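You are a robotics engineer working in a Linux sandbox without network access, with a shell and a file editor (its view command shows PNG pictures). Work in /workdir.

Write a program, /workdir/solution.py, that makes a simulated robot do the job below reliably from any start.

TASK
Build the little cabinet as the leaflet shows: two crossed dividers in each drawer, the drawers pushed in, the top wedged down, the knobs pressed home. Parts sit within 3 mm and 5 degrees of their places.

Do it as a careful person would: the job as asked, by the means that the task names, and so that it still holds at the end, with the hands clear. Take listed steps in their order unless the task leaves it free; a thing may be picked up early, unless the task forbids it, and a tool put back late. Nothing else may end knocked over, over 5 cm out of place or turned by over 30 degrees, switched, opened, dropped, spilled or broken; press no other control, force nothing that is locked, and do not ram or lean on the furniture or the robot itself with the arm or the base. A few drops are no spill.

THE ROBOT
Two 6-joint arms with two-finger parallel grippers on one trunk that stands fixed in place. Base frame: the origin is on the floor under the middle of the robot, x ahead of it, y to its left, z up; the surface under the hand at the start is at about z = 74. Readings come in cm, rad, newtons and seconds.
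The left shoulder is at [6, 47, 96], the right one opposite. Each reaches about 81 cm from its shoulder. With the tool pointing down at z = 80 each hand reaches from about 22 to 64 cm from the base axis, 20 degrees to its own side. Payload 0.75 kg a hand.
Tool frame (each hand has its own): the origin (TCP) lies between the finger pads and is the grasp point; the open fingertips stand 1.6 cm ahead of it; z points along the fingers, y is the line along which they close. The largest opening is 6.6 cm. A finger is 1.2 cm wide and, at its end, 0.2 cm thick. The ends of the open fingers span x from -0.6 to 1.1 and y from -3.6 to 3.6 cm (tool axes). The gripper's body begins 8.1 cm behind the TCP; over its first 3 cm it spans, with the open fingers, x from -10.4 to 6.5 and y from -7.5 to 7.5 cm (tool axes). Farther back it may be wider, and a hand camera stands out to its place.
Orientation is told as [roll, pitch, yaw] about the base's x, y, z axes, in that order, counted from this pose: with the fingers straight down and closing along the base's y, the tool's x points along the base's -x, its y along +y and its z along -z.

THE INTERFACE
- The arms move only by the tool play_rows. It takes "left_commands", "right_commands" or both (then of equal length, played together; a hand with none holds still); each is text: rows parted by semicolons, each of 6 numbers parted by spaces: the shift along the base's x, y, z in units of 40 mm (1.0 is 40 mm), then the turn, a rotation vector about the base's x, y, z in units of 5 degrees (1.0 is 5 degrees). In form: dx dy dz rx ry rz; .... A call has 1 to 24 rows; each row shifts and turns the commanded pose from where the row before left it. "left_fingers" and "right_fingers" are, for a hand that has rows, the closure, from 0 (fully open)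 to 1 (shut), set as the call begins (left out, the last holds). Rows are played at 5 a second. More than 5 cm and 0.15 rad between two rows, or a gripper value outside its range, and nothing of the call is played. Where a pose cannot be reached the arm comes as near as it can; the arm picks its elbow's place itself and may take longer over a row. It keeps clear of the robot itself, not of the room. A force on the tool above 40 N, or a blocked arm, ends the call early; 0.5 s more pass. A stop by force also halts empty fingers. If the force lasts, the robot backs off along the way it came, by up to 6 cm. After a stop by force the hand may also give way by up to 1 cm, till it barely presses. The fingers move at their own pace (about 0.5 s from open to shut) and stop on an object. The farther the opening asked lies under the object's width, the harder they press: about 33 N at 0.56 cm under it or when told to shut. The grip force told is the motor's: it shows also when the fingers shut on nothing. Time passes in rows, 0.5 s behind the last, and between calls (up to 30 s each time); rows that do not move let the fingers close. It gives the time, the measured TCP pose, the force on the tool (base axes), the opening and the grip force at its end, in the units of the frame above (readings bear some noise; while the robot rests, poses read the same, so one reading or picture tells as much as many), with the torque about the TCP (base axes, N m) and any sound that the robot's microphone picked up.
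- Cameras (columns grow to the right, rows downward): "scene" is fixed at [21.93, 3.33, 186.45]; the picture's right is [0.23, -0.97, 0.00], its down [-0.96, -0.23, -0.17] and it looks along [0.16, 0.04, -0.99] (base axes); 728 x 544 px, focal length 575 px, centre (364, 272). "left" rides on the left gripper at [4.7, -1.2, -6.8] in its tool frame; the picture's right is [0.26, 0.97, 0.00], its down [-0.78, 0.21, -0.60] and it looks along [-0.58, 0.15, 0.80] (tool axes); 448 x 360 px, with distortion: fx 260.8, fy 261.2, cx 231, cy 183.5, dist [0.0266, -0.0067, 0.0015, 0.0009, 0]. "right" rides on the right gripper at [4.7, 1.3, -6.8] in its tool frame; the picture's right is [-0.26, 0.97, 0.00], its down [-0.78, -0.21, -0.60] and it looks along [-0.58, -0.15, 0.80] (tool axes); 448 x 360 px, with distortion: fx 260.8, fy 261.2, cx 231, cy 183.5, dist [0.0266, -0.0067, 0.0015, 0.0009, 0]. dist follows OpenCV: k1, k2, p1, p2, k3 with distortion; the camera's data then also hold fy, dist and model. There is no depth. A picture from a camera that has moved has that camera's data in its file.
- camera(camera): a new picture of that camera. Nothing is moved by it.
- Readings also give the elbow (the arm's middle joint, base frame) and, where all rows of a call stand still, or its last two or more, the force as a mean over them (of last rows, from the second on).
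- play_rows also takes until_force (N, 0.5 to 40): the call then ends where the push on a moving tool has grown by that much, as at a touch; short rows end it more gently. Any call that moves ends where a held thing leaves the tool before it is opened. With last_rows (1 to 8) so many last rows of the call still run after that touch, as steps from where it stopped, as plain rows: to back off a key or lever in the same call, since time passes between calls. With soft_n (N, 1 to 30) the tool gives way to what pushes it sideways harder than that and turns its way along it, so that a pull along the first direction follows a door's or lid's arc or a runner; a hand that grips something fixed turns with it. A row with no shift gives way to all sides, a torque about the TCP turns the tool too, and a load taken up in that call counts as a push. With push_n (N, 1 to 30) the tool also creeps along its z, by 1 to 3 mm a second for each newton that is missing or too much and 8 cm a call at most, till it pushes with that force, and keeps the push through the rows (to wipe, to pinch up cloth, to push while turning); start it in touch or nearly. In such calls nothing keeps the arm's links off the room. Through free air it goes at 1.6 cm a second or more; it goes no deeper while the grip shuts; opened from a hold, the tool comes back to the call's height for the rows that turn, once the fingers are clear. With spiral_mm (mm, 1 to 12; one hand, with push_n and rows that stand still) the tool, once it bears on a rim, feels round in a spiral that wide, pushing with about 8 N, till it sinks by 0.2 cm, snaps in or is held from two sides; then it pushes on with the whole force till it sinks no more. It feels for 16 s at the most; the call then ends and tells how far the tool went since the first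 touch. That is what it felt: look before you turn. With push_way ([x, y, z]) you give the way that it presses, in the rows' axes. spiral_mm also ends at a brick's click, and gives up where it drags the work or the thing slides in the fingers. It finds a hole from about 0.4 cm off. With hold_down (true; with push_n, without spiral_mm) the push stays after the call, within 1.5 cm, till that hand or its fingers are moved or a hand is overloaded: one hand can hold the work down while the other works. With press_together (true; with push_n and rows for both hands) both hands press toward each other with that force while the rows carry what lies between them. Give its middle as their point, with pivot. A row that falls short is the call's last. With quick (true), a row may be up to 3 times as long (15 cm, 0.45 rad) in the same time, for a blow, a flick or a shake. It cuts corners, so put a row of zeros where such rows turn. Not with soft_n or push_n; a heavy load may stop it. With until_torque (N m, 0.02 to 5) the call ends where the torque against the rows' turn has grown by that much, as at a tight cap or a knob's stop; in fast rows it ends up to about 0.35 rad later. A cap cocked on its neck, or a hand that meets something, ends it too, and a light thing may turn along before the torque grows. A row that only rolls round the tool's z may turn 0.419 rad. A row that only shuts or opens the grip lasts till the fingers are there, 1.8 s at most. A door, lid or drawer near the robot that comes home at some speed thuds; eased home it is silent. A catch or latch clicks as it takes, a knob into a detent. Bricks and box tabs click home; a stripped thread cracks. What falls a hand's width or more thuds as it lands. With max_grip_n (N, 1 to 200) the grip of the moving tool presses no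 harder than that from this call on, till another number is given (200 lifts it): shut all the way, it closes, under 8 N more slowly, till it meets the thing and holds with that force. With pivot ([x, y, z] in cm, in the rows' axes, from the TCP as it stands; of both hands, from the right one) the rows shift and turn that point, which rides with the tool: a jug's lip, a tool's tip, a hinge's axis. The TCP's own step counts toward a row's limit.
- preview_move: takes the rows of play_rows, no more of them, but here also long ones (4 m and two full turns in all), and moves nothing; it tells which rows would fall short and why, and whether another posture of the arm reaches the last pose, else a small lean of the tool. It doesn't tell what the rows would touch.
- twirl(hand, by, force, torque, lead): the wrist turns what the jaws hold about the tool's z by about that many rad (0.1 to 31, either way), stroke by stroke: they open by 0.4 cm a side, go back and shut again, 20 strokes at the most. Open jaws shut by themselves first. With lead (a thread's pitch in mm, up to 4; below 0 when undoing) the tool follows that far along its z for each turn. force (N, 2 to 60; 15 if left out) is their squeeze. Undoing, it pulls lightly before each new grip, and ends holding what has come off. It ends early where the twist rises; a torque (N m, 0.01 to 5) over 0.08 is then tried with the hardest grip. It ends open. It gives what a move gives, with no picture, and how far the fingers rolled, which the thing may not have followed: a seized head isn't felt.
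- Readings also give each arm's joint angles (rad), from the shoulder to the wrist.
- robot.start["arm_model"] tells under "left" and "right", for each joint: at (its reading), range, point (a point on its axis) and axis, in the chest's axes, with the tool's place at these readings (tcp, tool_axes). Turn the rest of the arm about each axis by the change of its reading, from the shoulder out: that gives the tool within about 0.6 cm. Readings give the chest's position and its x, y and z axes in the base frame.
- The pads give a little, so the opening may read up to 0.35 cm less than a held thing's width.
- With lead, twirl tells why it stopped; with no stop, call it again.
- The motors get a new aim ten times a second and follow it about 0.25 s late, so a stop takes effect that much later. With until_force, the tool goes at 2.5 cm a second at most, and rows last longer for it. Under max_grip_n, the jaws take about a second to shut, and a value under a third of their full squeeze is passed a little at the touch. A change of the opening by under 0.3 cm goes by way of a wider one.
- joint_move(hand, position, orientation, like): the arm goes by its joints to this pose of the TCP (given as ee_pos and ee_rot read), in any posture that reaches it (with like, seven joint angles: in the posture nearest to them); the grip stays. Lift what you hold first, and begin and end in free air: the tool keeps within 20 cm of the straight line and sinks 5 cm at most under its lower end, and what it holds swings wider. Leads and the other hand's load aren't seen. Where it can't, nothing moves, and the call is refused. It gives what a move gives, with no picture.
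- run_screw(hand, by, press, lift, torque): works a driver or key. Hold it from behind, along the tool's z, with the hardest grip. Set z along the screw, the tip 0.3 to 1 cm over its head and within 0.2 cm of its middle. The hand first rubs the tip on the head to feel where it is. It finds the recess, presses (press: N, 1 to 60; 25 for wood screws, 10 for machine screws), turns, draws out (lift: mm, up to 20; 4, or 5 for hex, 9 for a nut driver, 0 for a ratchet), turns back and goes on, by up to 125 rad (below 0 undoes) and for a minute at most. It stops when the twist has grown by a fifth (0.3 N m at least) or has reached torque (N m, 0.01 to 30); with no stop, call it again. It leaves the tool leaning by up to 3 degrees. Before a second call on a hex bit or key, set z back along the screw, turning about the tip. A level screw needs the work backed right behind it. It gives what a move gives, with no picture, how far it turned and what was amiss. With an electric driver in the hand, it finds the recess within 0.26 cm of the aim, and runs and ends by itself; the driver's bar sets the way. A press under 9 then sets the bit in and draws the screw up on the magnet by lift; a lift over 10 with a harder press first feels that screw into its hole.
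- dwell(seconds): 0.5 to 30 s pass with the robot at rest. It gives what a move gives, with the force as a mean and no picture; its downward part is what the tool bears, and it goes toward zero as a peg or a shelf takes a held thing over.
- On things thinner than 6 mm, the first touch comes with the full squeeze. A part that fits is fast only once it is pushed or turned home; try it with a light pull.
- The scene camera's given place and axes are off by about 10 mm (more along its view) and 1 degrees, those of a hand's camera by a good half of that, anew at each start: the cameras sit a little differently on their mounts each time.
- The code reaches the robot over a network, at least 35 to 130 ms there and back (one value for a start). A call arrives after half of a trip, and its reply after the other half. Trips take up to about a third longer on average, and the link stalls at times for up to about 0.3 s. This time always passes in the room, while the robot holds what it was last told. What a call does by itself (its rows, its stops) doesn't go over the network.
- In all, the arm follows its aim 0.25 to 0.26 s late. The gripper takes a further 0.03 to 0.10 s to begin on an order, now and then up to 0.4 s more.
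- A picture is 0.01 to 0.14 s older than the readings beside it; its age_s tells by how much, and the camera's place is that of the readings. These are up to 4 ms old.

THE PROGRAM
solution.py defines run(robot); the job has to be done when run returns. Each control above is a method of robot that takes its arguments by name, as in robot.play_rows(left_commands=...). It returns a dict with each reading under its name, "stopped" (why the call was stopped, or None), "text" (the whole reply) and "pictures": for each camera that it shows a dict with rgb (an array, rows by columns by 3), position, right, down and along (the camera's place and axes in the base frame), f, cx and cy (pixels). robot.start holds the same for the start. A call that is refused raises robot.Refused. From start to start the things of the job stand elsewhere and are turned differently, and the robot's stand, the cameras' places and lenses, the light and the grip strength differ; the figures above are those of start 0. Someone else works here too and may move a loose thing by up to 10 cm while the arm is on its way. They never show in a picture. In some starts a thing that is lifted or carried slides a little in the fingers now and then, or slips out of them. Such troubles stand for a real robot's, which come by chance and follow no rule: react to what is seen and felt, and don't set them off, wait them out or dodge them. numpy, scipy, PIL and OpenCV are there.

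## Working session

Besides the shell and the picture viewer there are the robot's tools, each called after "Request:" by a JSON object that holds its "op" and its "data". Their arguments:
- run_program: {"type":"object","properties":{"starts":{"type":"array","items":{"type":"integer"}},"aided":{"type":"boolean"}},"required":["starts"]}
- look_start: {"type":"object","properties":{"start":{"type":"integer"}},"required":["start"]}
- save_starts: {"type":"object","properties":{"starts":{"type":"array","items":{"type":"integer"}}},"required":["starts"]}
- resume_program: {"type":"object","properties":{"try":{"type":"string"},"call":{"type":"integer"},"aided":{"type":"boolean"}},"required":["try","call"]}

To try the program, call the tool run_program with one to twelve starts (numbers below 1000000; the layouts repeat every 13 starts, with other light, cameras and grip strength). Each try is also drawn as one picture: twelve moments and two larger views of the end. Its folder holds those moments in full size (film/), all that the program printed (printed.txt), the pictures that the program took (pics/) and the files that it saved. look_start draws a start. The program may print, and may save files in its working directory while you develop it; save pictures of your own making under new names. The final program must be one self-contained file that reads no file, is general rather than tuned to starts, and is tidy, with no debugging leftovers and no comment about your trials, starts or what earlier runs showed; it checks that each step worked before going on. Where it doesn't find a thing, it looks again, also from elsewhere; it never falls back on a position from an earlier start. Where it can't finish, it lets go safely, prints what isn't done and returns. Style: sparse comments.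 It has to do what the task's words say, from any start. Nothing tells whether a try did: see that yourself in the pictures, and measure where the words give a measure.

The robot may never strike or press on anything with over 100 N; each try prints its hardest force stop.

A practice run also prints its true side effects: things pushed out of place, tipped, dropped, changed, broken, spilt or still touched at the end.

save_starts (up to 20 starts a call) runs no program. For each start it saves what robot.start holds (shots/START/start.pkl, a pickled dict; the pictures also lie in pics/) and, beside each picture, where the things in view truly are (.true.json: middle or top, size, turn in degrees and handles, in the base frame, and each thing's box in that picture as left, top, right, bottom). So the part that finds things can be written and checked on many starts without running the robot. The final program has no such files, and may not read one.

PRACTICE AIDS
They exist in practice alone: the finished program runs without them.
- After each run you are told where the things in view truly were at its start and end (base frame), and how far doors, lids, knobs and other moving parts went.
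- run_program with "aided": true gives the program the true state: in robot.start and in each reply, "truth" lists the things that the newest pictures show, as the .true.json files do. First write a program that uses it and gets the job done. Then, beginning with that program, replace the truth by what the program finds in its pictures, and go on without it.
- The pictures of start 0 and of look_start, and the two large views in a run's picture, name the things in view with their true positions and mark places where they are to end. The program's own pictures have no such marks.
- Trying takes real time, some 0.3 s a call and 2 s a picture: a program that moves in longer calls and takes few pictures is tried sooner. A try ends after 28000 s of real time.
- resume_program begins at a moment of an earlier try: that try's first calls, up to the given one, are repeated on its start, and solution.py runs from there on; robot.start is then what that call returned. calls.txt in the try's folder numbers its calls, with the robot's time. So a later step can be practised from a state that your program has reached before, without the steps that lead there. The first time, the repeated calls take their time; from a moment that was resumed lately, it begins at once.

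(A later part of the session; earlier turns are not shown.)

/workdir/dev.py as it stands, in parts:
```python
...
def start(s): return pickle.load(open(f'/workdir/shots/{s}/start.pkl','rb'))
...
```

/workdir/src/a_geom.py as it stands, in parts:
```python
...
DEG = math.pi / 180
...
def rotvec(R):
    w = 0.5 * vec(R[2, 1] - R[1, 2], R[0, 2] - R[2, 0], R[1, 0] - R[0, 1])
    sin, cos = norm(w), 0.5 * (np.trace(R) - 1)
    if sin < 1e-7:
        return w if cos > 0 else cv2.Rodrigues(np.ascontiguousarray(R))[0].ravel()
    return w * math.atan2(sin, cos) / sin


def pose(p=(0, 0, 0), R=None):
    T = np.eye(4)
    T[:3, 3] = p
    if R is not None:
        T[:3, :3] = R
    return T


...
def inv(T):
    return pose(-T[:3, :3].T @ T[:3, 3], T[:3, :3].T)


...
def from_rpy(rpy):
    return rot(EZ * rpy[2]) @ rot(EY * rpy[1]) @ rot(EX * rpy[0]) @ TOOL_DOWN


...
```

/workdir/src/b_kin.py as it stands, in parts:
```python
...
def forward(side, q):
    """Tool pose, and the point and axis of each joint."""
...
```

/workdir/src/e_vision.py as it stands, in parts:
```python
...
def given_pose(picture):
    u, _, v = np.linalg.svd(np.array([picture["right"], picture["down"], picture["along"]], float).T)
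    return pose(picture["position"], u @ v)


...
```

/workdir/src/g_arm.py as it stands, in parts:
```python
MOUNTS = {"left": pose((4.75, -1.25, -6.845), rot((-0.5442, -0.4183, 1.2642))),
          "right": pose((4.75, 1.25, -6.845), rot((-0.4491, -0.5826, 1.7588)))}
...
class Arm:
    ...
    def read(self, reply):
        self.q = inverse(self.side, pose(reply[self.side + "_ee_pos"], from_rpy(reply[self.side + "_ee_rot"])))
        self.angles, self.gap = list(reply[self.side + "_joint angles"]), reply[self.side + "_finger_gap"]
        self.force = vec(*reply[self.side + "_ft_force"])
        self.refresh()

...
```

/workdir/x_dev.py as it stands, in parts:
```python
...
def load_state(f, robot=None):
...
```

```bash
cd /workdir && grep -n -B14 -A22 'look 222' runs/044_start42/log.txt | cut -c1-210; ls runs/044_start42 | grep -v '^[ok][0-9]' | head -40; ls runs/044_start42/pics | tail -5
```

```text
429- 1155 c730     in hand SLID mm [ 2.77 -0.23 -2.19] deg [-0.08  0.07 -0.5 ] gap 1.05 wedge 
430- 1157 c732   look 216R 0.0s top 0.45(0.2)
431- 1164 c735   look 217L 0.2s wedge 0.42(0.6)
432- 1164 c735   look 218L 0.2s wedge 0.58(1.2)
433- 1169 c739     lag 2.34/2.6 beside [ 0.  -1.4  1.1] deg [ 0.2  0.3 -0.1] F [-7.1 -8.4  1.8] 
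434- 1169 c741   look 219LR 0.3s drawer 0.69(3.3) drawer 0.92(3.3) drawer 0.65(3.3) top 0.53(3.4) foot 0.55(3.3) right_si 0.51(3.4)
435- 1169 c741     lag 2.29/2.6 beside [ 0.  -3.1 -2.6] deg [ 0.1  0.5 -0.5] F [-7.1 -8.4  1.8] 
436- 1174 c745     lag 2.50/2.6 beside [ 0.  -3.   1.5] deg [ 0.3  0.7 -0.4] F [-5.2 -8.5  1.2] 
437- 1174 c747   look 220LR 0.4s drawer 0.66(2.9) drawer 0.94(3.0) drawer 0.65(3.0) top 0.53(3.3) foot 0.55(3.3) right_si 0.49(3.1)
438- 1174 c747     lag 2.31/2.6 beside [ 0.  -2.9 -2.1] deg [ 0.2  0.6 -1.2] F [-5.2 -8.5  1.2] 
439- 1180 c752     lag 1.94/2.6 beside [0.  1.9 1. ] deg [0.  0.2 0. ] F [-4.  -4.9  0.2] 
440- 1180 c754   look 221LR 1.1s drawer 0.73(3.2) drawer 0.89(3.2) drawer 0.77(3.2) top 0.65(3.3) foot 0.75(3.3) left_sid 0.52(3.2) right_si 0.86(3.1)
441- 1180 c754     lag 1.28/2.6 beside [ 0.   0.1 -2.4] deg [-0.1  0.3 -0.6] F [-4.  -4.9  0.2] 
442- 1186 c759     lag 2.09/2.6 beside [0.  1.2 1.2] deg [-0.   0.1  0. ] F [-4.1 -4.7  0.4] 
443: 1186 c761   look 222LR 0.2s drawer 0.75(1.0) drawer 0.85(1.0) drawer 0.76(1.0) top 0.66(1.0) foot 0.67(1.0) left_sid 0.55(1.0) right_si 0.77(0.9)
444- 1186 c761     lag 1.81/2.6 beside [ 0.  -0.8 -2.2] deg [-0.1  0.2 -0.3] F [-4.1 -4.7  0.4] 
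445- 1192 c766     lag 2.07/2.6 beside [0.  1.3 1.6] deg [ 0.1  0.1 -0. ] F [-3.2 -4.7  0.7] 
446- 1192 c768   look 223LR 0.2s 
447- 1192 c768     lag 1.65/2.6 beside [ 0.  -0.5 -2.3] deg [ 0.1  0.3 -0.3] F [-3.2 -4.7  0.7] 
448- 1198 c773     lag 1.93/2.6 beside [0.  0.6 1.7] deg [0.1 0.  0.1] F [-4.7 -4.9  0.5] 
449- 1198 c775   look 224LR 0.2s drawer 0.64(0.7) drawer 0.90(0.8) drawer 0.70(0.7) top 0.69(0.7) foot 0.63(0.7) left_sid 0.70(0.7) right_si 0.61(0.7)
450- 1198 c775     lag 1.59/2.6 beside [ 0.  -1.1 -2.4] deg [0.1 0.2 0. ] F [-4.7 -4.9  0.5] 
451- 1203 c779     lag 2.07/2.6 beside [0.  0.4 1.8] deg [-0.2  0.   0.1] F [-5.  -4.5  1.6] 
452- 1203 c781   look 225LR 0.4s drawer 0.58(0.5) drawer 0.91(0.5) drawer 0.69(0.5) top 0.70(0.5) foot 0.62(0.5) left_sid 0.84(0.5) right_si 0.59(0.5)
453- 1203 c781     lag 1.72/2.6 beside [ 0.  -1.2 -2.6] deg [-0.3  0.5 -0.1] F [-5.  -4.5  1.6] 
454- 1209 c786     lag 2.15/2.6 beside [0.  0.5 1.6] deg [0.1 0.2 0.2] F [-4.  -5.3  0.5] 
455- 1209 c788   look 226LR 0.2s drawer 0.70(0.4) drawer 0.90(0.4) drawer 0.71(0.4) top 0.71(0.4) foot 0.65(0.4) left_sid 0.94(0.4) right_si 0.63(0.4)
456- 1209 c788     lag 1.70/2.6 beside [ 0.  -1.2 -2.6] deg [ 0.   0.3 -0. ] F [-4.  -5.3  0.5] 
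457- 1210 c789     lag 2.05/2.6 beside [0.  0.5 1.5] deg [-0.2 -0.2  0.4] F [3.4 3.1 2.9] 
458- 1212 c790  RECOVER False the wedge does not enter [6.61, 1.05]
459- 1212 c791   look 227R 0.1s top 0.46(0.0) foot 0.40(0.0) right_si 0.41(0.0)
460- 1212 c791     in hand mm [ 2.39 -0.48 -0.87] deg [0.03 1.01 0.53] gap 1.05 wedge 
461- 1220 c794   look 228S 0.1s 
462- 1221 c796   look 229R 0.1s top 0.33(1.4) foot 0.65(1.4) right_si 0.80(1.4)
463- 1221 c796     in hand mm [ 2.35 -0.47 -0.82] deg [-0.03  0.96  0.42] gap 1.05 wedge 
464- 1222 c798   look 230R 0.1s 
465- 1230 c801   look 231L 0.1s wedge 0.54(0.5)
calls.txt
cp_0034_begin.pkl
cp_0058_foot.pkl
cp_0088_sideL.pkl
cp_0116_sideR.pkl
cp_0153_back.pkl
cp_0184_div0l.pkl
cp_0214_div0s.pkl
cp_0245_div1l.pkl
cp_0288_div1s.pkl
cp_0321_div2l.pkl
cp_0348_div2s.pkl
cp_0399_drawer0.pkl
cp_0504_drawer1.pkl
cp_0569_drawer2.pkl
cp_0605_top.pkl
cp_0712_wedge1.pkl
cp_0923_wedge-1.pkl
cp_1014_knob0.pkl
cp_1123_knob1.pkl
cp_1256_knob2.pkl
cp_1280_check.pkl
film
film.png
log.txt
pics
printed.txt
solution.py
989_right.png
991_right.json
991_right.png
994_left.json
994_left.png
```

```bash
cd /workdir && cat > t68.py <<'E'
exec(open('/workdir/dev.py').read())
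for run in sys.argv[1:]:
  fs=sorted(glob.glob(f'runs/{run}/k*.pkl'))
  for f in fs[::max(1,len(fs)//14)]+fs[218:224]:
    m=load_state(f)
    out=[]
    for v in m.views:
        for a in m.arms:
            if v.frame is a.camera:
                T=pose(m.last[a.side+'_ee_pos'],from_rpy(m.last[a.side+'_ee_rot']))
                D=inv(T)@forward(a.side,a.q)[0]
                out.append(f'{a.side} d={np.round(10*D[:3,3],1)} r={np.round(rotvec(D[:3,:3])/DEG,2)} q={np.round(a.q,2)}')
    print(f[-8:],' | '.join(out))
E
OMP_NUM_THREADS=1 python3 t68.py 044_start42; cat runs/044_start42/pics/991_right.json | head -40
```

```text
k001.pkl 
k025.pkl right d=[-3.   0.1  4.8] r=[-0.13  0.05  0.02] q=[0.9  0.88 0.79 0.37 0.85 2.49]
k049.pkl right d=[-2.6 -0.7  4.7] r=[-0.14  0.1   0.11] q=[0.72 0.64 1.25 0.57 0.74 2.16]
k073.pkl right d=[-2.9 -1.4  5.4] r=[0.06 0.13 0.06] q=[ 1.29  0.65  1.57 -1.09  0.56  0.55]
k097.pkl 
k121.pkl left d=[-0.3 -0.5  0. ] r=[0.03 0.07 0.11] q=[-1.08  0.63  1.37 -0.01  1.21  0.72]
k145.pkl left d=[-0.  -0.3  0.1] r=[-0.08 -0.02  0.17] q=[-1.29  0.63  1.75  1.43  0.97 -0.62]
k169.pkl right d=[-2.7 -0.1  4.9] r=[-0.05  0.    0.01] q=[0.83 0.67 1.   0.3  1.03 2.43]
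k193.pkl right d=[-2.3 -0.9  4.4] r=[0.05 0.17 0.14] q=[ 1.18  0.79  1.27 -0.18  1.01 -1.81]
k217.pkl left d=[ 0.  -0.3 -0.1] r=[ 0.07 -0.08  0.14] q=[-1.29  0.3   1.79  0.87  0.71 -1.33]
k241.pkl right d=[-3.7 -1.4  4.3] r=[ 0.13 -0.05  0.13] q=[ 1.23  0.92  1.03 -0.21  1.09  1.1 ]
k265.pkl right d=[-3.7 -0.5  5.3] r=[ 0.11 -0.09  0.02] q=[ 1.29  0.97  1.19 -1.12  1.03  1.98]
k289.pkl left d=[-0.2 -0.4  0.3] r=[0.08 0.05 0.11] q=[-0.39  0.34  2.07 -1.16  0.84  2.1 ] | right d=[-2.3 -1.   5.2] r=[-0.03  0.14  0.09] q=[ 1.28  0.81  1.3  -1.1   0.86 -1.02]
k313.pkl right d=[-2.5 -1.3  4.6] r=[0.06 0.11 0.09] q=[ 1.13  0.71  1.49 -0.41  0.96 -1.25]
k337.pkl left d=[ 0.2 -1.1 -0. ] r=[0.21 0.14 0.21] q=[-1.19  0.49  1.95  2.04  0.75  2.82]
k219.pkl left d=[-0.1 -0.4 -0.3] r=[ 0.13 -0.07  0.13] q=[-1.29  0.3   1.78  0.87  0.71 -1.33] | right d=[-3.4 -1.8  4.4] r=[0.1  0.08 0.17] q=[ 0.78  0.6   1.17  0.06  1.23 -0.67]
k220.pkl left d=[-0.1 -0.3 -0.2] r=[ 0.04 -0.02  0.08] q=[-1.29  0.3   1.78  0.87  0.71 -1.33] | right d=[-3.3 -1.5  4.3] r=[0.12 0.09 0.06] q=[ 0.78  0.61  1.15  0.06  1.24 -0.67]
k221.pkl left d=[-0.4 -0.2  0. ] r=[-0.03 -0.05  0.08] q=[-1.29  0.3   1.78  0.87  0.71 -1.33] | right d=[-3.3 -1.4  4.1] r=[0.11 0.   0.1 ] q=[ 0.8   0.62  1.13  0.06  1.24 -0.68]
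k222.pkl left d=[-0.4 -0.2 -0. ] r=[-0.02 -0.06  0.06] q=[-1.29  0.3   1.78  0.87  0.71 -1.33] | right d=[-3.2 -1.6  4.2] r=[0.12 0.08 0.12] q=[ 0.79  0.61  1.15  0.07  1.23 -0.69]
k223.pkl left d=[-0.1 -0.4 -0.1] r=[ 0.   -0.07  0.08] q=[-1.29  0.3   1.78  0.87  0.71 -1.33] | right d=[-3.7 -1.6  4.5] r=[0.07 0.04 0.03] q=[ 0.79  0.62  1.14  0.07  1.24 -0.7 ]
k224.pkl left d=[-0.2 -0.3 -0.2] r=[ 0.01 -0.07  0.09] q=[-1.29  0.3   1.78  0.87  0.71 -1.32] | right d=[-3.6 -1.4  4.7] r=[-0.01  0.1   0.07] q=[ 0.79  0.63  1.13  0.07  1.24 -0.7 ]
{"position": [28.23, 5.29, 79.48], "right": [0.1752, 0.9576, 0.2289], "down": [-0.0226, -0.2285, 0.9733], "along": [0.9843, -0.1757, -0.0184], "f": 260.8, "cx": 231.0, "cy": 183.5, "fy": 261.2, "dist": [0.0266, -0.0067, 0.0015, 0.0009, 0], "model": "radial", "age_s": 0.079}
```

```bash
cd /workdir && ls shots; cat > t69.py <<'E'
exec(open('/workdir/dev.py').read())
for s in sorted(map(int,os.listdir('shots'))):
    st=start(s);out=[]
    for side in ('left','right'):
        T=pose(st[side+'_ee_pos'],from_rpy(st[side+'_ee_rot']))
        D=inv(T)@given_pose(st['pictures'][side])@inv(MOUNTS[side])
        out.append(f'{side} d={np.round(10*D[:3,3],1)} r={np.round(rotvec(D[:3,:3])/DEG,2)} f={st["pictures"][side]["f"]}')
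    print(s,' | '.join(out))
E
OMP_NUM_THREADS=1 python3 t69.py; for r in runs/044_*; do echo $r; OMP_NUM_THREADS=1 python3 t68.py $(basename $r) | head -8 | cut -c1-150; done 2>&1 | grep -v 'pkl $' | awk '/^runs/{print;n=0;next} n<4{print;n++}'
```

```text
0
1
10
100
101
102
103
104
105
106
107
108
109
11
110
111
112
113
114
115
116
117
118
119
12
2
3
4
5
6
7
8
9
0 left d=[ 0.1 -0.6 -0. ] r=[ 0.1   0.09 -0.06] f=260.8 | right d=[ 0.7  0.6 -0.5] r=[-0.03  0.11 -0.13] f=260.8
1 left d=[0.  0.1 0.2] r=[0.21 0.05 0.03] f=260.8 | right d=[-0.4 -0.4  0.3] r=[0.19 0.12 0.04] f=260.8
2 left d=[-0.4  0.4 -0.3] r=[ 0.04 -0.15 -0.1 ] f=260.8 | right d=[-0.3 -0.3  0.1] r=[-0.08 -0.06 -0.  ] f=260.8
3 left d=[-0.1  0.3  0.1] r=[-0.01  0.02 -0.02] f=260.8 | right d=[-0.1 -0.5  0.2] r=[0.01 0.06 0.01] f=260.8
4 left d=[0.1 0.4 0.1] r=[-0.05 -0.07  0.03] f=260.8 | right d=[-0.5 -0.6 -0.2] r=[-0.05  0.03  0.01] f=260.8
5 left d=[ 0.1  0.3 -0.1] r=[0.01 0.02 0.01] f=260.8 | right d=[-0.3 -0.  -0. ] r=[0.02 0.07 0.03] f=260.8
6 left d=[ 0.2  0.2 -0. ] r=[0.02 0.09 0.11] f=260.8 | right d=[-0.1 -0.7  0.1] r=[0.04 0.09 0.04] f=260.8
7 left d=[-0.3  0.1 -0. ] r=[-0.01 -0.01  0.04] f=260.8 | right d=[ 0.4 -0.6 -0.1] r=[ 0.02  0.01 -0.01] f=260.8
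8 left d=[0.2 0.1 0.2] r=[ 0.11 -0.05 -0.07] f=260.8 | right d=[-0.7 -0.1 -0.4] r=[ 0.13 -0.02 -0.1 ] f=260.8
9 left d=[ 0.5 -0.1 -0.5] r=[ 0.08 -0.04 -0.04] f=260.8 | right d=[-0.9  0.2 -0.2] r=[ 0.13 -0.01 -0.03] f=260.8
10 left d=[-0.  -0.5 -0.4] r=[ 0.   -0.07  0.04] f=260.8 | right d=[ 0.6  0.3 -0. ] r=[-0.05  0.11  0.08] f=260.8
11 left d=[-0.   0.2 -0.1] r=[ 0.   -0.03 -0.02] f=260.8 | right d=[ 0.5 -0.4  0.1] r=[0.05 0.03 0.04] f=260.8
12 left d=[ 0.4  0.5 -0. ] r=[0.07 0.07 0.03] f=260.8 | right d=[-0.4 -0.4 -0.2] r=[-0.02  0.    0.06] f=260.8
100 left d=[-0.2 -0.2 -0.1] r=[0.04 0.18 0.03] f=260.8 | right d=[2.8 0.6 1.7] r=[0.09 0.2  0.03] f=260.8
101 left d=[-0.1  0.3 -0. ] r=[ 0.06 -0.07 -0.06] f=260.8 | right d=[ 0.  -0.4 -0.1] r=[ 0.04  0.01 -0.08] f=260.8
102 left d=[ 0.  -0.3  0.5] r=[-0.01  0.04 -0.01] f=260.8 | right d=[-0.1 -0.3  0.2] r=[-0.    0.1   0.09] f=260.8
103 left d=[0.  0.4 0.1] r=[-0.1  -0.02 -0.03] f=260.8 | right d=[-0.5 -0.5 -0. ] r=[-0.11  0.08  0.02] f=260.8
104 left d=[0.1 0.4 0.1] r=[-0.05 -0.06  0.02] f=260.8 | right d=[-0.5 -0.2 -0.1] r=[-0.07  0.    0.01] f=260.8
105 left d=[ 0.2 -0.3 -0.1] r=[-0.05 -0.04  0.04] f=260.8 | right d=[-0.5  0.5  0. ] r=[-0.06  0.    0.03] f=260.8
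106 left d=[ 0.5  0.2 -0.1] r=[0.03 0.09 0.09] f=260.8 | right d=[-0.7 -0.5 -0. ] r=[-0.    0.14  0.04] f=260.8
107 left d=[ 0.2 -0.3  0.1] r=[-0.01 -0.06 -0.07] f=260.8 | right d=[-0.2  0.7 -0.2] r=[ 0.05 -0.01 -0.02] f=260.8
108 left d=[-0.5 -0.1 -0.1] r=[0.05 0.12 0.02] f=260.8 | right d=[ 0.9 -0.1  0. ] r=[ 0.03  0.06 -0.  ] f=260.8
109 left d=[ 0.2 -0.7  0.3] r=[ 0.08  0.05 -0.08] f=260.8 | right d=[0.5 0.6 0.2] r=[-0.01  0.01  0.05] f=260.8
110 left d=[-0.6 -0.2 -0.1] r=[-0.12  0.01  0.  ] f=260.8 | right d=[ 0.9 -0.2 -0.2] r=[-0.11  0.06  0.12] f=260.8
111 left d=[-0.4 -0.2 -0.2] r=[-0.07 -0.16  0.05] f=260.8 | right d=[0.6 0.3 0. ] r=[-0.03 -0.16 -0.02] f=260.8
112 left d=[-0.3 -0.1  0. ] r=[-0.05  0.09 -0.08] f=260.8 | right d=[ 0.5 -0.4  0.2] r=[-0.02  0.14 -0.05] f=260.8
113 left d=[0.2 0.2 0.1] r=[0.01 0.08 0.16] f=260.8 | right d=[-0.4 -0.3 -0.2] r=[-0.1   0.16  0.1 ] f=260.8
114 left d=[ 0.4 -0.2  0.5] r=[0.01 0.08 0.15] f=260.8 | right d=[-0.1  0.3  0.1] r=[-0.    0.04  0.19] f=260.8
115 left d=[-0.3 -0.4  0.2] r=[ 0.12 -0.03  0.05] f=260.8 | right d=[ 0.5 -0.  -0.1] r=[0.09 0.14 0.01] f=260.8
116 left d=[ 0.4 -0.6  0. ] r=[-0.03 -0.04  0.11] f=260.8 | right d=[-0.   0.7 -0. ] r=[0.03 0.07 0.05] f=260.8
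117 left d=[-0.1 -0.1  0. ] r=[ 0.18 -0.02 -0.01] f=260.8 | right d=[ 0.4 -0.6  0.2] r=[ 0.11  0.05 -0.03] f=260.8
118 left d=[ 0.3 -0.5  0.2] r=[ 0.1  -0.   -0.04] f=260.8 | right d=[ 0.4  0.1 -0.1] r=[ 0.04  0.05 -0.06] f=260.8
119 left d=[-0.4 -0.5 -0.1] r=[ 0.01 -0.1   0.15] f=260.8 | right d=[ 0.5  0.4 -0.1] r=[ 0.03 -0.05  0.09] f=260.8
runs/044_start103
k028.pkl left d=[ 0.5  0.2 -0. ] r=[ 0.09 -0.05 -0.03] q=[-0.19  0.5   1.84 -1.4   1.32 -0.78] | right d=[ 0.  -1.   0.1] r=[-0.05 -0.01  0.13] q=[ 1.
k055.pkl left d=[-0.1 -0.2  0. ] r=[ 0.04 -0.05  0.01] q=[-0.62  0.58  1.31 -0.26  1.11 -1.89] | right d=[-0.2  0.4 -0. ] r=[-0.02  0.03  0.03] q=[ 0.
k082.pkl left d=[0.3 0.1 0.4] r=[0.03 0.03 0.1 ] q=[-0.41  0.41  1.99 -0.03  0.72 -0.3 ] | right d=[-0.4  0.1 -0.1] r=[-0.01  0.02  0.01] q=[1.2  0.67
k109.pkl left d=[-0.6  0.3  0.8] r=[-0.01 -0.01 -0.01] q=[-0.12  1.05  0.68 -0.23  1.4  -1.69]
runs/044_start112
k040.pkl right d=[ 0.8 -0.3 -0. ] r=[0.15 0.18 0.05] q=[0.77 0.34 1.86 1.45 1.07 1.02]
k079.pkl left d=[-0.1  0.1 -0. ] r=[-0.03  0.   -0.1 ] q=[-0.61  0.51  1.65  0.05  0.98 -0.48]
k118.pkl right d=[ 0.1 -0.3  0.1] r=[-0.09  0.17  0.03] q=[ 1.35  0.72  1.83 -1.75  0.86  2.41]
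k157.pkl right d=[ 0.7 -0.2 -0. ] r=[ 0.1   0.19 -0.  ] q=[0.54 0.75 1.   1.11 1.52 1.4 ]
runs/044_start31
k025.pkl left d=[ 0.1 -0.6 -0. ] r=[ 0.08  0.11 -0.02] q=[-0.67  0.62  1.6  -0.    0.84  2.47]
k049.pkl right d=[0.8 0.8 0.1] r=[ 0.09  0.16 -0.07] q=[0.85 0.33 1.73 1.34 0.67 1.43]
k073.pkl left d=[ 0.2  0.6 -0.1] r=[-0.09 -0.    0.02] q=[-0.56  0.3   2.14  0.02  0.64 -0.59] | right d=[-0.3 -0.3 -0.4] r=[-0.02  0.03  0.01] q=[ 1.
k097.pkl left d=[ 0.5  0.2 -0.1] r=[-0.02  0.08 -0.07] q=[-0.22 -0.03  2.5   0.02  0.6   1.32]
runs/044_start33
k018.pkl left d=[-0.1 -0.3 -0.3] r=[ 0.11  0.05 -0.02] q=[-0.73  0.81  1.17  0.07  1.22 -0.49]
k035.pkl left d=[ 0.  -0.6  0.6] r=[ 0.06  0.01 -0.01] q=[-1.32  0.71  1.49  1.11  0.68 -2.57] | right d=[ 0.8 -0.5 -0. ] r=[0.1  0.04 0.05] q=[0.79 0
k052.pkl left d=[ 0.2 -0.2  0.1] r=[-0.02  0.1   0.03] q=[-0.61  0.41  1.86  0.06  0.95 -2.16]
k069.pkl left d=[-0.2  0.  -0.3] r=[ 0.08 -0.02 -0.03] q=[-0.34  0.2   2.17  0.08  0.84  1.3 ]
runs/044_start35
k055.pkl left d=[-0.3 -0.1  0.2] r=[ 0.03 -0.05 -0.01] q=[-0.93  0.31  2.19  0.02  0.65  0.68] | right d=[-0.6  0.6  0.8] r=[ 0.01  0.08 -0.06] q=[ 1.
k073.pkl left d=[0.1 0.3 0.1] r=[0.02 0.07 0.  ] q=[-0.59  0.48  1.83  0.04  0.88 -2.31] | right d=[-0.4  0.8  0.3] r=[-0.05  0.01  0.01] q=[ 1.19  0.
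k091.pkl right d=[-0.   0.8  0.3] r=[-0.03  0.12  0.08] q=[ 1.19  0.81  1.06 -0.22  0.55  1.3 ]
k109.pkl left d=[-0.1 -0.1  0. ] r=[-0.01 -0.03 -0.05] q=[-1.05  0.6   1.6   0.02  0.96  0.74]
runs/044_start38
k018.pkl left d=[-0.4  0.1 -0.4] r=[ 0.1  -0.04 -0.09] q=[-0.95  0.79  1.22  0.12  1.03  2.31]
k035.pkl left d=[ 0.2 -0.9  0.3] r=[ 0.01  0.08 -0.07] q=[-0.51 -0.04  2.51 -1.32  0.68  1.1 ] | right d=[0.6 0.8 0.5] r=[0.02 0.06 0.09] q=[0.86 0.6 
k052.pkl left d=[0.2 0.1 0. ] r=[-0.09  0.05 -0.  ] q=[-0.56  0.55  1.26 -0.38  1.22 -1.83]
k069.pkl left d=[0.3 0.2 0. ] r=[ 0.03  0.02 -0.07] q=[-0.4   0.43  1.96 -0.05  0.76 -0.28] | right d=[-0.4 -0.5  0.4] r=[-0.07  0.05  0.02] q=[ 1.26 
runs/044_start39
k017.pkl left d=[0.4 0.4 0.3] r=[-0.08 -0.06 -0.09] q=[-0.7   0.78  1.2  -0.14  1.35 -0.61]
k033.pkl left d=[0.1 0.4 0.3] r=[ 0.01 -0.06  0.01] q=[-0.23  0.41  1.82 -1.22  1.09 -1.02]
k049.pkl left d=[-0.1 -0.  -0.2] r=[-0.   -0.02 -0.01] q=[-0.56  0.63  0.8  -0.41  1.42 -2.09]
k065.pkl left d=[0.5 0.3 0.4] r=[ 0.02  0.17 -0.04] q=[-0.14  0.33  1.97  0.03  0.82  1.46]
runs/044_start40
k029.pkl right d=[-0.2 -0.  -0.2] r=[-0.04  0.06 -0.13] q=[0.34 0.71 0.85 0.34 1.5  1.9 ]
k057.pkl left d=[ 0.7  0.3 -0.1] r=[-0.09  0.07 -0.01] q=[-0.25  0.49  1.68  0.05  0.96  1.28]
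k085.pkl left d=[ 0.9 -0.6 -0.1] r=[ 0.07  0.15 -0.  ] q=[-0.55  0.71  1.32  0.02  1.12  2.43]
k113.pkl left d=[ 0.7  0.5 -0. ] r=[-0.15 -0.01  0.01] q=[-1.17  0.65  1.51  0.07  0.99  0.53]
runs/044_start41
k021.pkl left d=[-0.5 -0.2 -0.3] r=[-0.01  0.07  0.04] q=[-0.7   0.65  1.44 -0.    1.02 -0.88]
k041.pkl left d=[-0.3  0.1  0.4] r=[-0.02 -0.02  0.05] q=[-1.21  0.73  1.57  1.05  0.8  -0.94] | right d=[ 0.4 -0.7 -0.3] r=[-0.    0.14  0.13] q=[0.8
k061.pkl left d=[ 0.7 -0.5  0. ] r=[-0.01 -0.03  0.08] q=[-0.61  0.68  1.13 -0.43  1.03 -2.05] | right d=[0.4 0.1 0. ] r=[0.04 0.   0.09] q=[ 1.11  0.
k081.pkl left d=[-0.2 -0.3  0.3] r=[-0.05  0.04  0.  ] q=[-0.64  0.3   2.14  0.    0.66 -0.83] | right d=[-0.3  1.  -0. ] r=[0.01 0.01 0.03] q=[ 1.12 
runs/044_start42
k025.pkl right d=[-3.   0.1  4.8] r=[-0.13  0.05  0.02] q=[0.9  0.88 0.79 0.37 0.85 2.49]
k049.pkl right d=[-2.6 -0.7  4.7] r=[-0.14  0.1   0.11] q=[0.72 0.64 1.25 0.57 0.74 2.16]
k073.pkl right d=[-2.9 -1.4  5.4] r=[0.06 0.13 0.06] q=[ 1.29  0.65  1.57 -1.09  0.56  0.55]
k121.pkl left d=[-0.3 -0.5  0. ] r=[0.03 0.07 0.11] q=[-1.08  0.63  1.37 -0.01  1.21  0.72]
runs/044_start45
k024.pkl left d=[-0.5 -0.4  0.6] r=[-0.06  0.07 -0.03] q=[-0.45  0.3   2.24 -1.46  0.7   1.21]
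k070.pkl left d=[-0.6 -0.3  0. ] r=[0.09 0.05 0.03] q=[-0.29  0.21  2.28 -0.1   0.67  1.26]
k093.pkl left d=[ 0.3 -0.1  0.1] r=[-0.02  0.01  0.02] q=[-0.36  0.89  1.05 -0.27  1.12 -2.19] | right d=[-0.5  0.3 -0.1] r=[-0.08 -0.    0.03] q=[ 0.
k139.pkl left d=[-0.4  0.2  0.4] r=[ 0.06  0.04 -0.03] q=[-1.04  0.52  1.4  -0.19  1.07  0.39] | right d=[-0.3  0.9 -0. ] r=[-0.05  0.03  0.01] q=[ 0.
runs/044_start47
k018.pkl right d=[-0.5  0.8 -0.6] r=[0.02 0.03 0.03] q=[1.08 0.73 1.38 0.2  1.21 0.94]
k035.pkl right d=[-0.   0.4  0.1] r=[ 0.02 -0.03  0.05] q=[0.52 0.41 1.33 0.11 1.35 2.03]
k052.pkl right d=[0.2 0.7 0.2] r=[0.02 0.03 0.11] q=[0.77 0.65 1.12 0.31 0.97 2.34]
k069.pkl right d=[ 0.1 -0.9 -0.2] r=[0.03 0.05 0.08] q=[ 0.91  0.65  1.13  0.32  1.26 -1.31]
```

```bash
cd /workdir && cat t63.py; awk '/===== drawer1/,/===== drawer2/' runs/044_start42/log.txt | grep -v ' look ' | cut -c1-150 | head -70
```

```text
import re,glob,sys
for d in sorted(glob.glob('runs/04[24]_*')):
    L=open(d+'/log.txt').read().splitlines()
    site=[l.split('SITE')[1] for l in L if 'SITE' in l]
    print(d[5:],site[-1] if site else '')
    cur=None
    for l in L:
        if '=====' in l:
            if cur and cur[0].startswith('drawer') and len(cur[1])>2:
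                seq=list(cur[1].values())
                st=[f'{b[0]:.1f}({b[1]:.0f},{b[2]:.0f})' for a,b in zip(seq,seq[1:]) if a[0]-b[0]<0.5 and b[0]>cur[3]+0.4 and b[0]<9]
                if st: print('    ',cur[0],cur[2],' '.join(st[:9]),len(st))
            cur=[l.split()[-1],{},'',0];k=0
        elif cur and 'GRASP drawer' in l:
            cur[2]=re.sub(r' +',' ',l.split('GRASP drawer')[1].split(' z ')[0]); cur[3]=float(re.search(r'short (\S+)',l)[1])
        elif cur and ' lag ' in l:
            m=re.search(r'lag (\S+)/\S+ beside \[(.*?)\].*F (\[.*\])',l); b=[float(x) for x in m[2].split()]
            cur[1][m[3]]=(float(m[1]),b[1],b[2])
  645 c399  ===== drawer1
  645 c400  GRASP drawer left cost 1.56 lean 0 short 2.0 tip [-4.05 -1.9   1.6 ] z [ 0.  0. -1.] x [-0.  1.  0.]
  662 c408    closed gap 1.52 grip 33.6 off mm [ 0.34 -0.    0.73]
  664 c410     in hand mm [ 1.08 -0.01  0.14] deg [-0.15 -0.61  0.36] gap 1.52 drawer 
  666 c412     in hand mm [ 1.13 -0.03  0.14] deg [-0.14 -0.54  0.36] gap 1.52 drawer 
  677 c420     lag 9.44/9.9 beside [ 0.  -1.1 -0.2] deg [-0.1  0.  -0.1] F [-4.4  6.2  0.3] 
  677 c422     lag 9.46/9.9 beside [ 0.  -1.2 -0.2] deg [ 0.1  0.1 -0.1] F [-4.4  6.2  0.3] 
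  679 c425     lag 9.44/9.9 beside [ 0.  -4.1  0.8] deg [-0.1 -0.  -1.3] F [-5.3  6.1  1.4] 
  682 c428     lag 8.34/9.9 beside [0.  2.8 1.8] deg [-1.2  0.1 -1.4] F [ 4.  -6.1 -2. ] 
  684 c429     lag 6.59/9.9 beside [ 0.  -1.2  1. ] deg [-0.   0.1 -0.1] F [-4.4  6.6 -0.3] 
  685 c432     lag 5.92/9.9 beside [ 0.  -5.3  1.8] deg [ 0.1  0.2 -1.7] F [-9.3 11.4  2.1] 
  688 c435     lag 5.84/9.9 beside [ 0.  -4.1  2.2] deg [-0.8 -0.4 -0.9] F [-7.4  6.3  2.1] 
  690 c438     lag 5.85/9.9 beside [ 0.  -4.   2.4] deg [-0.5 -0.2 -1.9] F [-7.7  7.8  0.5] 
  693 c441     lag 5.52/9.9 beside [ 0.  -5.1  2.9] deg [-1.  -0.6 -1.8] F [-3.2 -4.  -1.6] 
  695 c444     lag 4.99/9.9 beside [ 0.  -4.6  4.7] deg [ 0.1 -1.4 -1.4] F [-9.3  7.9  0.6] 
  698 c447     lag 4.89/9.9 beside [ 0.  -6.1  2. ] deg [-0.2  0.2 -2.2] F [-12.2  14.2   3.3] 
  700 c450     lag 5.03/9.9 beside [ 0.  -5.3  2. ] deg [-0.5  0.  -2.2] F [-4.9  2.4 -2.6] 
  703 c453     lag 5.00/9.9 beside [ 0.  -4.5  2.3] deg [-0.9 -1.1 -1.8] F [-1.2 -6.7 -1.5] 
  705 c456     lag 4.80/9.9 beside [ 0.  -5.1  3.5] deg [ 0.4 -0.5 -2.2] F [-11.1  12.    1. ] 
  708 c459     lag 4.65/9.9 beside [ 0.  -5.1  3.6] deg [ 0.6 -0.4 -2.5] F [-12.4  11.5  -0.9] 
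  712 c460  RECOVER False the drawer sticks [1.52, 6.62]
  712 c461     in hand mm [ 0.81 -0.14  0.25] deg [ 0.96 -2.18 -0.25] gap 1.52 drawer 
  718 c465     in hand mm [ 0.82 -0.15  0.22] deg [ 0.88 -2.17 -0.2 ] gap 1.52 drawer 
  732 c474     lag 9.40/9.9 beside [0.  0.4 0.6] deg [ 0.2  0.2 -0.1] F [-3.5  6.  -1.2] 
  732 c476     lag 9.47/9.9 beside [0.  0.4 0.9] deg [ 0.1 -0.  -0.2] F [-3.5  6.  -1.2] 
  734 c479     lag 8.92/9.9 beside [ 0.  -0.4  0.7] deg [ 0.  -0.  -0.3] F [-3.8  5.9 -0.3] 
  736 c480     lag 7.41/9.9 beside [ 0.  -1.3  0.7] deg [ 0.   0.  -0.2] F [-4.6  6.  -0.1] 
  737 c481     lag 5.92/9.9 beside [ 0.  -0.4  1.5] deg [ 0.2  0.1 -0. ] F [-4.2  6.4 -0.6] 
  737 c483     lag 5.95/9.9 beside [ 0.  -0.9  1.6] deg [ 0.1  0.  -0.4] F [-4.2  6.4 -0.6] 
  739 c484     lag 4.30/9.9 beside [0.  1.2 0.4] deg [-0.2  0.3  0.1] F [-4.   6.3 -0.9] 
  741 c485     lag 2.74/9.9 beside [0.  0.8 0.3] deg [-0.2  0.2 -0.1] F [-4.3  6.  -0.2] 
  742 c486     lag 2.11/9.9 beside [0.  1.2 0.2] deg [-0.2  0.2 -0.1] F [-4.9  6.9 -0.4] 
  746 c490  FACE drawer left cost 0.83 tip [-4.94  0.    2.79] z [ 0.87  0.   -0.5 ] x [-0.  1. -0.] strength 24
  771 c504  ===== drawer2
```

```bash
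cd /workdir && awk '/===== drawer0/,/===== top/' runs/044_start112/log.txt | grep -v ' look ' | cut -c1-130 | awk '{k=$2; if(k==p && /lag/){l=$0} else {if(l)print l; l=$0}; p=k} END{print l}' | head -130
```

```text
  546 c345  ===== drawer0
  546 c346  GRASP drawer left cost 3.27 lean 0 short 4.3 tip [-4.05 -1.9   1.6 ] z [ 0.  0. -1.] x [-0.  1.  0.]
  557 c350    closed gap 1.55 grip 24.9 off mm [ 0.43 -0.   -0.06]
  559 c352     in hand mm [-0.23 -0.07 -0.32] deg [ 0.29 -0.23  0.42] gap 1.55 drawer 
  566 c355     in hand mm [-0.13 -0.1  -0.34] deg [ 0.27 -0.12  0.32] gap 1.55 drawer 
  576 c363     lag 9.44/9.9 beside [ 0.  -0.2  2.9] deg [ 0.1  0.1 -0.1] F [-4.1  6.6 -1.9] 
  576 c365     lag 9.46/9.9 beside [0.  0.1 2.7] deg [ 0.1  0.3 -0.1] F [-4.1  6.6 -1.9] 
  578 c368     lag 8.59/9.9 beside [ 0.   0.6 -0.2] deg [-0.1  0.3  0.2] F [-3.4  6.3 -0.2] 
  580 c369     lag 6.84/9.9 beside [0.  0.4 1.3] deg [-0.  -0.1 -0.1] F [-3.3  7.2 -1.2] 
  581 c370     lag 5.67/9.9 beside [ 0.  -0.3  1.7] deg [ 0.  -0.  -0.7] F [-5.3  7.1 -1.2] 
  581 c372     lag 5.65/9.9 beside [ 0.  -0.6  1.1] deg [ 0.   0.2 -0.8] F [-5.3  7.1 -1.2] 
  583 c373     lag 5.49/9.9 beside [ 0.  -3.8  1.1] deg [ 0.2  0.3 -1.5] F [-8.3  8.6  1.1] 
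  583 c375     lag 5.50/9.9 beside [ 0.  -1.6  0.7] deg [ 0.3  0.6 -1.3] F [-8.3  8.6  1.1] 
  586 c378     lag 4.92/9.9 beside [ 0.  -1.2  1.5] deg [-0.4 -0.1 -0.5] F [-7.3  9.   1.6] 
  587 c379     lag 5.00/9.9 beside [ 0.  -1.7  2.1] deg [-0.1  0.3 -0.8] F [-7.2  9.6  1.3] 
  587 c381     lag 4.94/9.9 beside [ 0.  -1.2  1.5] deg [-0.   0.4 -0.7] F [-7.2  9.6  1.3] 
  590 c384     lag 4.25/9.9 beside [ 0.  -0.6  2.1] deg [ 0.4  0.5 -0.9] F [-6.8  9.5  0.9] 
  594 c388  FACE drawer right cost 1.20 tip [-5.09  0.    2.53] z [ 0.87  0.   -0.5 ] x [-0.5  -0.   -0.87] strength 27
  627 c400  ===== drawer1
  627 c401  GRASP drawer left cost 2.47 lean 0 short 2.0 tip [-4.05  1.9   1.6 ] z [ 0.  0. -1.] x [-0.  1.  0.]
  637 c407    closed gap 1.54 grip 25.3 off mm [ 0.13 -0.   -0.43]
  639 c409     in hand mm [ 0.06 -0.13 -1.36] deg [-0.09  0.18 -0.09] gap 1.54 drawer 
  664 c415     in hand mm [-0.05 -0.12 -1.26] deg [0.23 0.23 0.54] gap 1.54 drawer 
  674 c421     lag 9.32/9.9 beside [0.  0.7 1.1] deg [ 0.   0.  -0.2] F [-2.2  5.7  0.1] 
  674 c423     lag 9.26/9.9 beside [0.  1.2 0.7] deg [ 0.1  0.1 -0.1] F [-2.2  5.7  0.1] 
  676 c426     lag 8.18/9.9 beside [0.  0.  1.2] deg [-0.2 -0.  -0.1] F [-2.4  3.4  0.4] 
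  678 c427     lag 6.32/9.9 beside [0.  0.6 1.1] deg [ 0.   0.  -0.1] F [-3.7  4.7 -0.2] 
  679 c428     lag 4.46/9.9 beside [0.  1.3 1.1] deg [ 0.1  0.2 -0.1] F [-2.   4.8 -0.7] 
  680 c429     lag 2.61/9.9 beside [0.  1.5 1.6] deg [-0.1  0.2 -0.1] F [-3.8  5.  -0.6] 
  682 c430     lag 1.97/9.9 beside [0.  1.1 0.9] deg [ 0.2  0.1 -0.3] F [-4.6  4.8 -0.6] 
  686 c434  FACE drawer right cost 0.92 tip [-4.94  0.    2.79] z [ 0.87  0.   -0.5 ] x [-0.  1. -0.] strength 27
  716 c447  ===== drawer2
  716 c448  GRASP drawer left cost 1.27 lean 10 short 0.0 tip [-4.05  1.73  1.62] z [ 0.   -0.17 -0.98] x [ 0.    0.98 -0.17]
  728 c455    closed gap 1.54 grip 25.0 off mm [ 0.67 -0.    0.44]
  730 c457     in hand mm [0.87 0.11 0.24] deg [-0.04 -0.02  0.39] gap 1.54 drawer 
  749 c462     in hand mm [ 1.05 -0.08 -0.01] deg [0.2  0.19 0.35] gap 1.54 drawer 
  762 c471     lag 9.15/9.9 beside [ 0.  -1.   3.9] deg [-0.2  0.   0.1] F [-1.5  3.7 -0.8] 
  762 c473     lag 9.15/9.9 beside [ 0.  -1.2  3.6] deg [-0.2  0.2  0.1] F [-1.5  3.7 -0.8] 
  764 c476     lag 8.14/9.9 beside [ 0.  -1.3  0.3] deg [ 0.1 -0.   0.2] F [-3.   4.4 -1. ] 
  766 c477     lag 6.49/9.9 beside [0.  0.3 1.1] deg [ 0.2 -0.   0.5] F [-2.4  4.7 -0.9] 
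  767 c478     lag 4.65/9.9 beside [ 0.  -0.4  0.9] deg [0.1 0.  0.5] F [-3.9  5.6 -0.7] 
  769 c479     lag 3.98/9.9 beside [ 0.  -4.7  0.5] deg [-0.1  0.1 -0.9] F [-6.3  5.9 -1.2] 
  769 c481     lag 3.93/9.9 beside [ 0.  -4.3  0.6] deg [-0.1  0.2 -0.8] F [-6.3  5.9 -1.2] 
  771 c484     lag 3.33/9.9 beside [0.  0.2 3.4] deg [ 0.3 -1.7 -0.6] F [ 0.7 -3.4 -2.4] 
  774 c485     lag 3.48/9.9 beside [ 0.  -5.6  1.4] deg [ 0.1 -0.  -2.2] F [-7.8  3.8 -1.5] 
  774 c487     lag 3.45/9.9 beside [ 0.  -5.   1.2] deg [ 0.2  0.1 -2.1] F [-7.8  3.8 -1.5] 
  776 c490     lag 3.41/9.9 beside [ 0.  -1.   1.4] deg [ 0.  -0.4 -0.9] F [-4.3  2.7 -1.8] 
  780 c493     lag 2.96/9.9 beside [ 0.  -1.2  3. ] deg [ 0.2 -1.1 -0.7] F [-1.5 -4.  -2.9] 
  783 c496     lag 2.82/9.9 beside [ 0.  -0.2  4.1] deg [ 0.6 -1.3 -0.9] F [-0.8 -8.6 -2.3] 
  786 c499     lag 2.35/9.9 beside [ 0.  -2.4  5.2] deg [ 0.6 -2.2 -1.8] F [-8.8  3.7 -1.8] 
  788 c500     lag 2.92/9.9 beside [ 0.  -6.2  1.7] deg [ 0.3 -0.2 -2.6] F [-9.   5.5 -1.9] 
  788 c502     lag 2.88/9.9 beside [ 0.  -5.6  1.6] deg [ 0.4 -0.1 -2.5] F [-9.   5.5 -1.9] 
  791 c505     lag 3.09/9.9 beside [ 0.  -2.3  1.3] deg [ 0.6  0.4 -1.1] F [-8.1  4.6 -1.2] 
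  794 c508     lag 3.08/9.9 beside [0.  1.7 2.6] deg [ 0.6 -0.  -0.4] F [-5.1  0.2 -3.6] 
  798 c511     lag 2.77/9.9 beside [ 0.  -2.5  2.6] deg [-0.3 -1.  -2.4] F [-7.7  3.7 -0.4] 
  801 c514     lag 2.33/9.9 beside [ 0.  -4.7  3.4] deg [-0.3 -2.2 -1.8] F [-2.7 -3.6  1.9] 
  806 c515  RECOVER False the drawer sticks [1.54, 6.59]
  806 c516     in hand mm [ 1.18 -0.07 -0.06] deg [0.13 1.33 0.16] gap 1.54 drawer 
  830 c525     in hand mm [ 1.23 -0.1  -0.1 ] deg [0.23 1.38 0.16] gap 1.54 drawer 
  844 c534     lag 9.39/9.9 beside [0.  1.3 2. ] deg [0.2 0.  0.1] F [-2.8  3.4  0. ] 
  844 c536     lag 9.39/9.9 beside [0.  1.5 1.5] deg [0.3 0.1 0.1] F [-2.8  3.4  0. ] 
  845 c539     lag 8.55/9.9 beside [0.  1.7 0.4] deg [0.2 0.1 0.1] F [-2.8  3.8  0. ] 
  848 c540     lag 6.95/9.9 beside [0.  1.8 0.6] deg [-0.1  0.1 -0.1] F [-3.3  4.1  0.5] 
  849 c541     lag 5.22/9.9 beside [0.  1.4 0.5] deg [ 0.1  0.  -0. ] F [-2.7  4.  -2.1] 
  851 c542     lag 3.64/9.9 beside [0.  0.8 0.3] deg [-0.  -0.  -0.3] F [-2.6  4.7 -1.3] 
  852 c543     lag 3.41/9.9 beside [ 0.  -3.6  1.1] deg [ 0.1 -0.  -1.9] F [-8.2  5.6 -1.5] 
  852 c545     lag 3.38/9.9 beside [ 0.  -3.3  0.6] deg [ 0.2  0.1 -2. ] F [-8.2  5.6 -1.5] 
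  855 c548     lag 3.31/9.9 beside [0.  0.5 2.1] deg [-0.3  0.2 -0.9] F [ 1.2 -6.8 -0.9] 
  858 c551     lag 3.19/9.9 beside [0.  3.4 2.4] deg [ 0.6  0.  -1.1] F [-6.9  3.7 -2.1] 
  862 c554     lag 2.70/9.9 beside [ 0.  -0.9  3.7] deg [-0.5 -1.1 -1.3] F [-0.4 -8.6 -1.1] 
  864 c555     lag 2.94/9.9 beside [ 0.  -3.6  2.1] deg [ 0.1 -0.2 -2.4] F [-7.5  4.6 -1.1] 
  864 c557     lag 2.89/9.9 beside [ 0.  -3.4  2.1] deg [ 0.1 -0.2 -2.3] F [-7.5  4.6 -1.1] 
  867 c560     lag 3.04/9.9 beside [0.  0.4 0.9] deg [ 0.1  0.  -0.9] F [ 0.4 -8.5 -1.2] 
  870 c563     lag 2.76/9.9 beside [ 0.  -0.7  1.7] deg [-0.2 -1.  -1.4] F [-2.5 -3.4 -0.2] 
  873 c566     lag 2.31/9.9 beside [0.  1.4 4.6] deg [ 0.6 -2.3 -1.4] F [-6.4 -0.9 -0.8] 
  875 c567     lag 2.88/9.9 beside [ 0.  -2.4  1.6] deg [ 0.4 -0.2 -2.5] F [-7.   4.5 -1.2] 
  875 c569     lag 2.86/9.9 beside [ 0.  -1.9  1.2] deg [ 0.4 -0.1 -2.6] F [-7.   4.5 -1.2] 
  878 c572     lag 2.87/9.9 beside [0.  1.7 2.3] deg [ 0.5 -1.  -2.1] F [ 2.  -7.6 -2.6] 
  880 c575     lag 2.76/9.9 beside [0.  1.1 2.4] deg [-0.7 -0.8 -1.2] F [ 0.3 -8.8 -2.9] 
  884 c578     lag 2.32/9.9 beside [0.  1.5 4.7] deg [ 0.  -0.8 -1.8] F [-4.3 -2.3 -2.6] 
  887 c581     lag -0.06/9.9 beside [0.  7.1 8.1] deg [ 0.2 -1.  -0.2] F [-5.3  5.3 -2. ] 
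  893 c585  FACE drawer right cost 0.81 tip [-5.09 -0.22  2.54] z [ 0.87  0.   -0.5 ] x [-0.35 -0.71 -0.61] strength 26
  922 c599  ===== top
```

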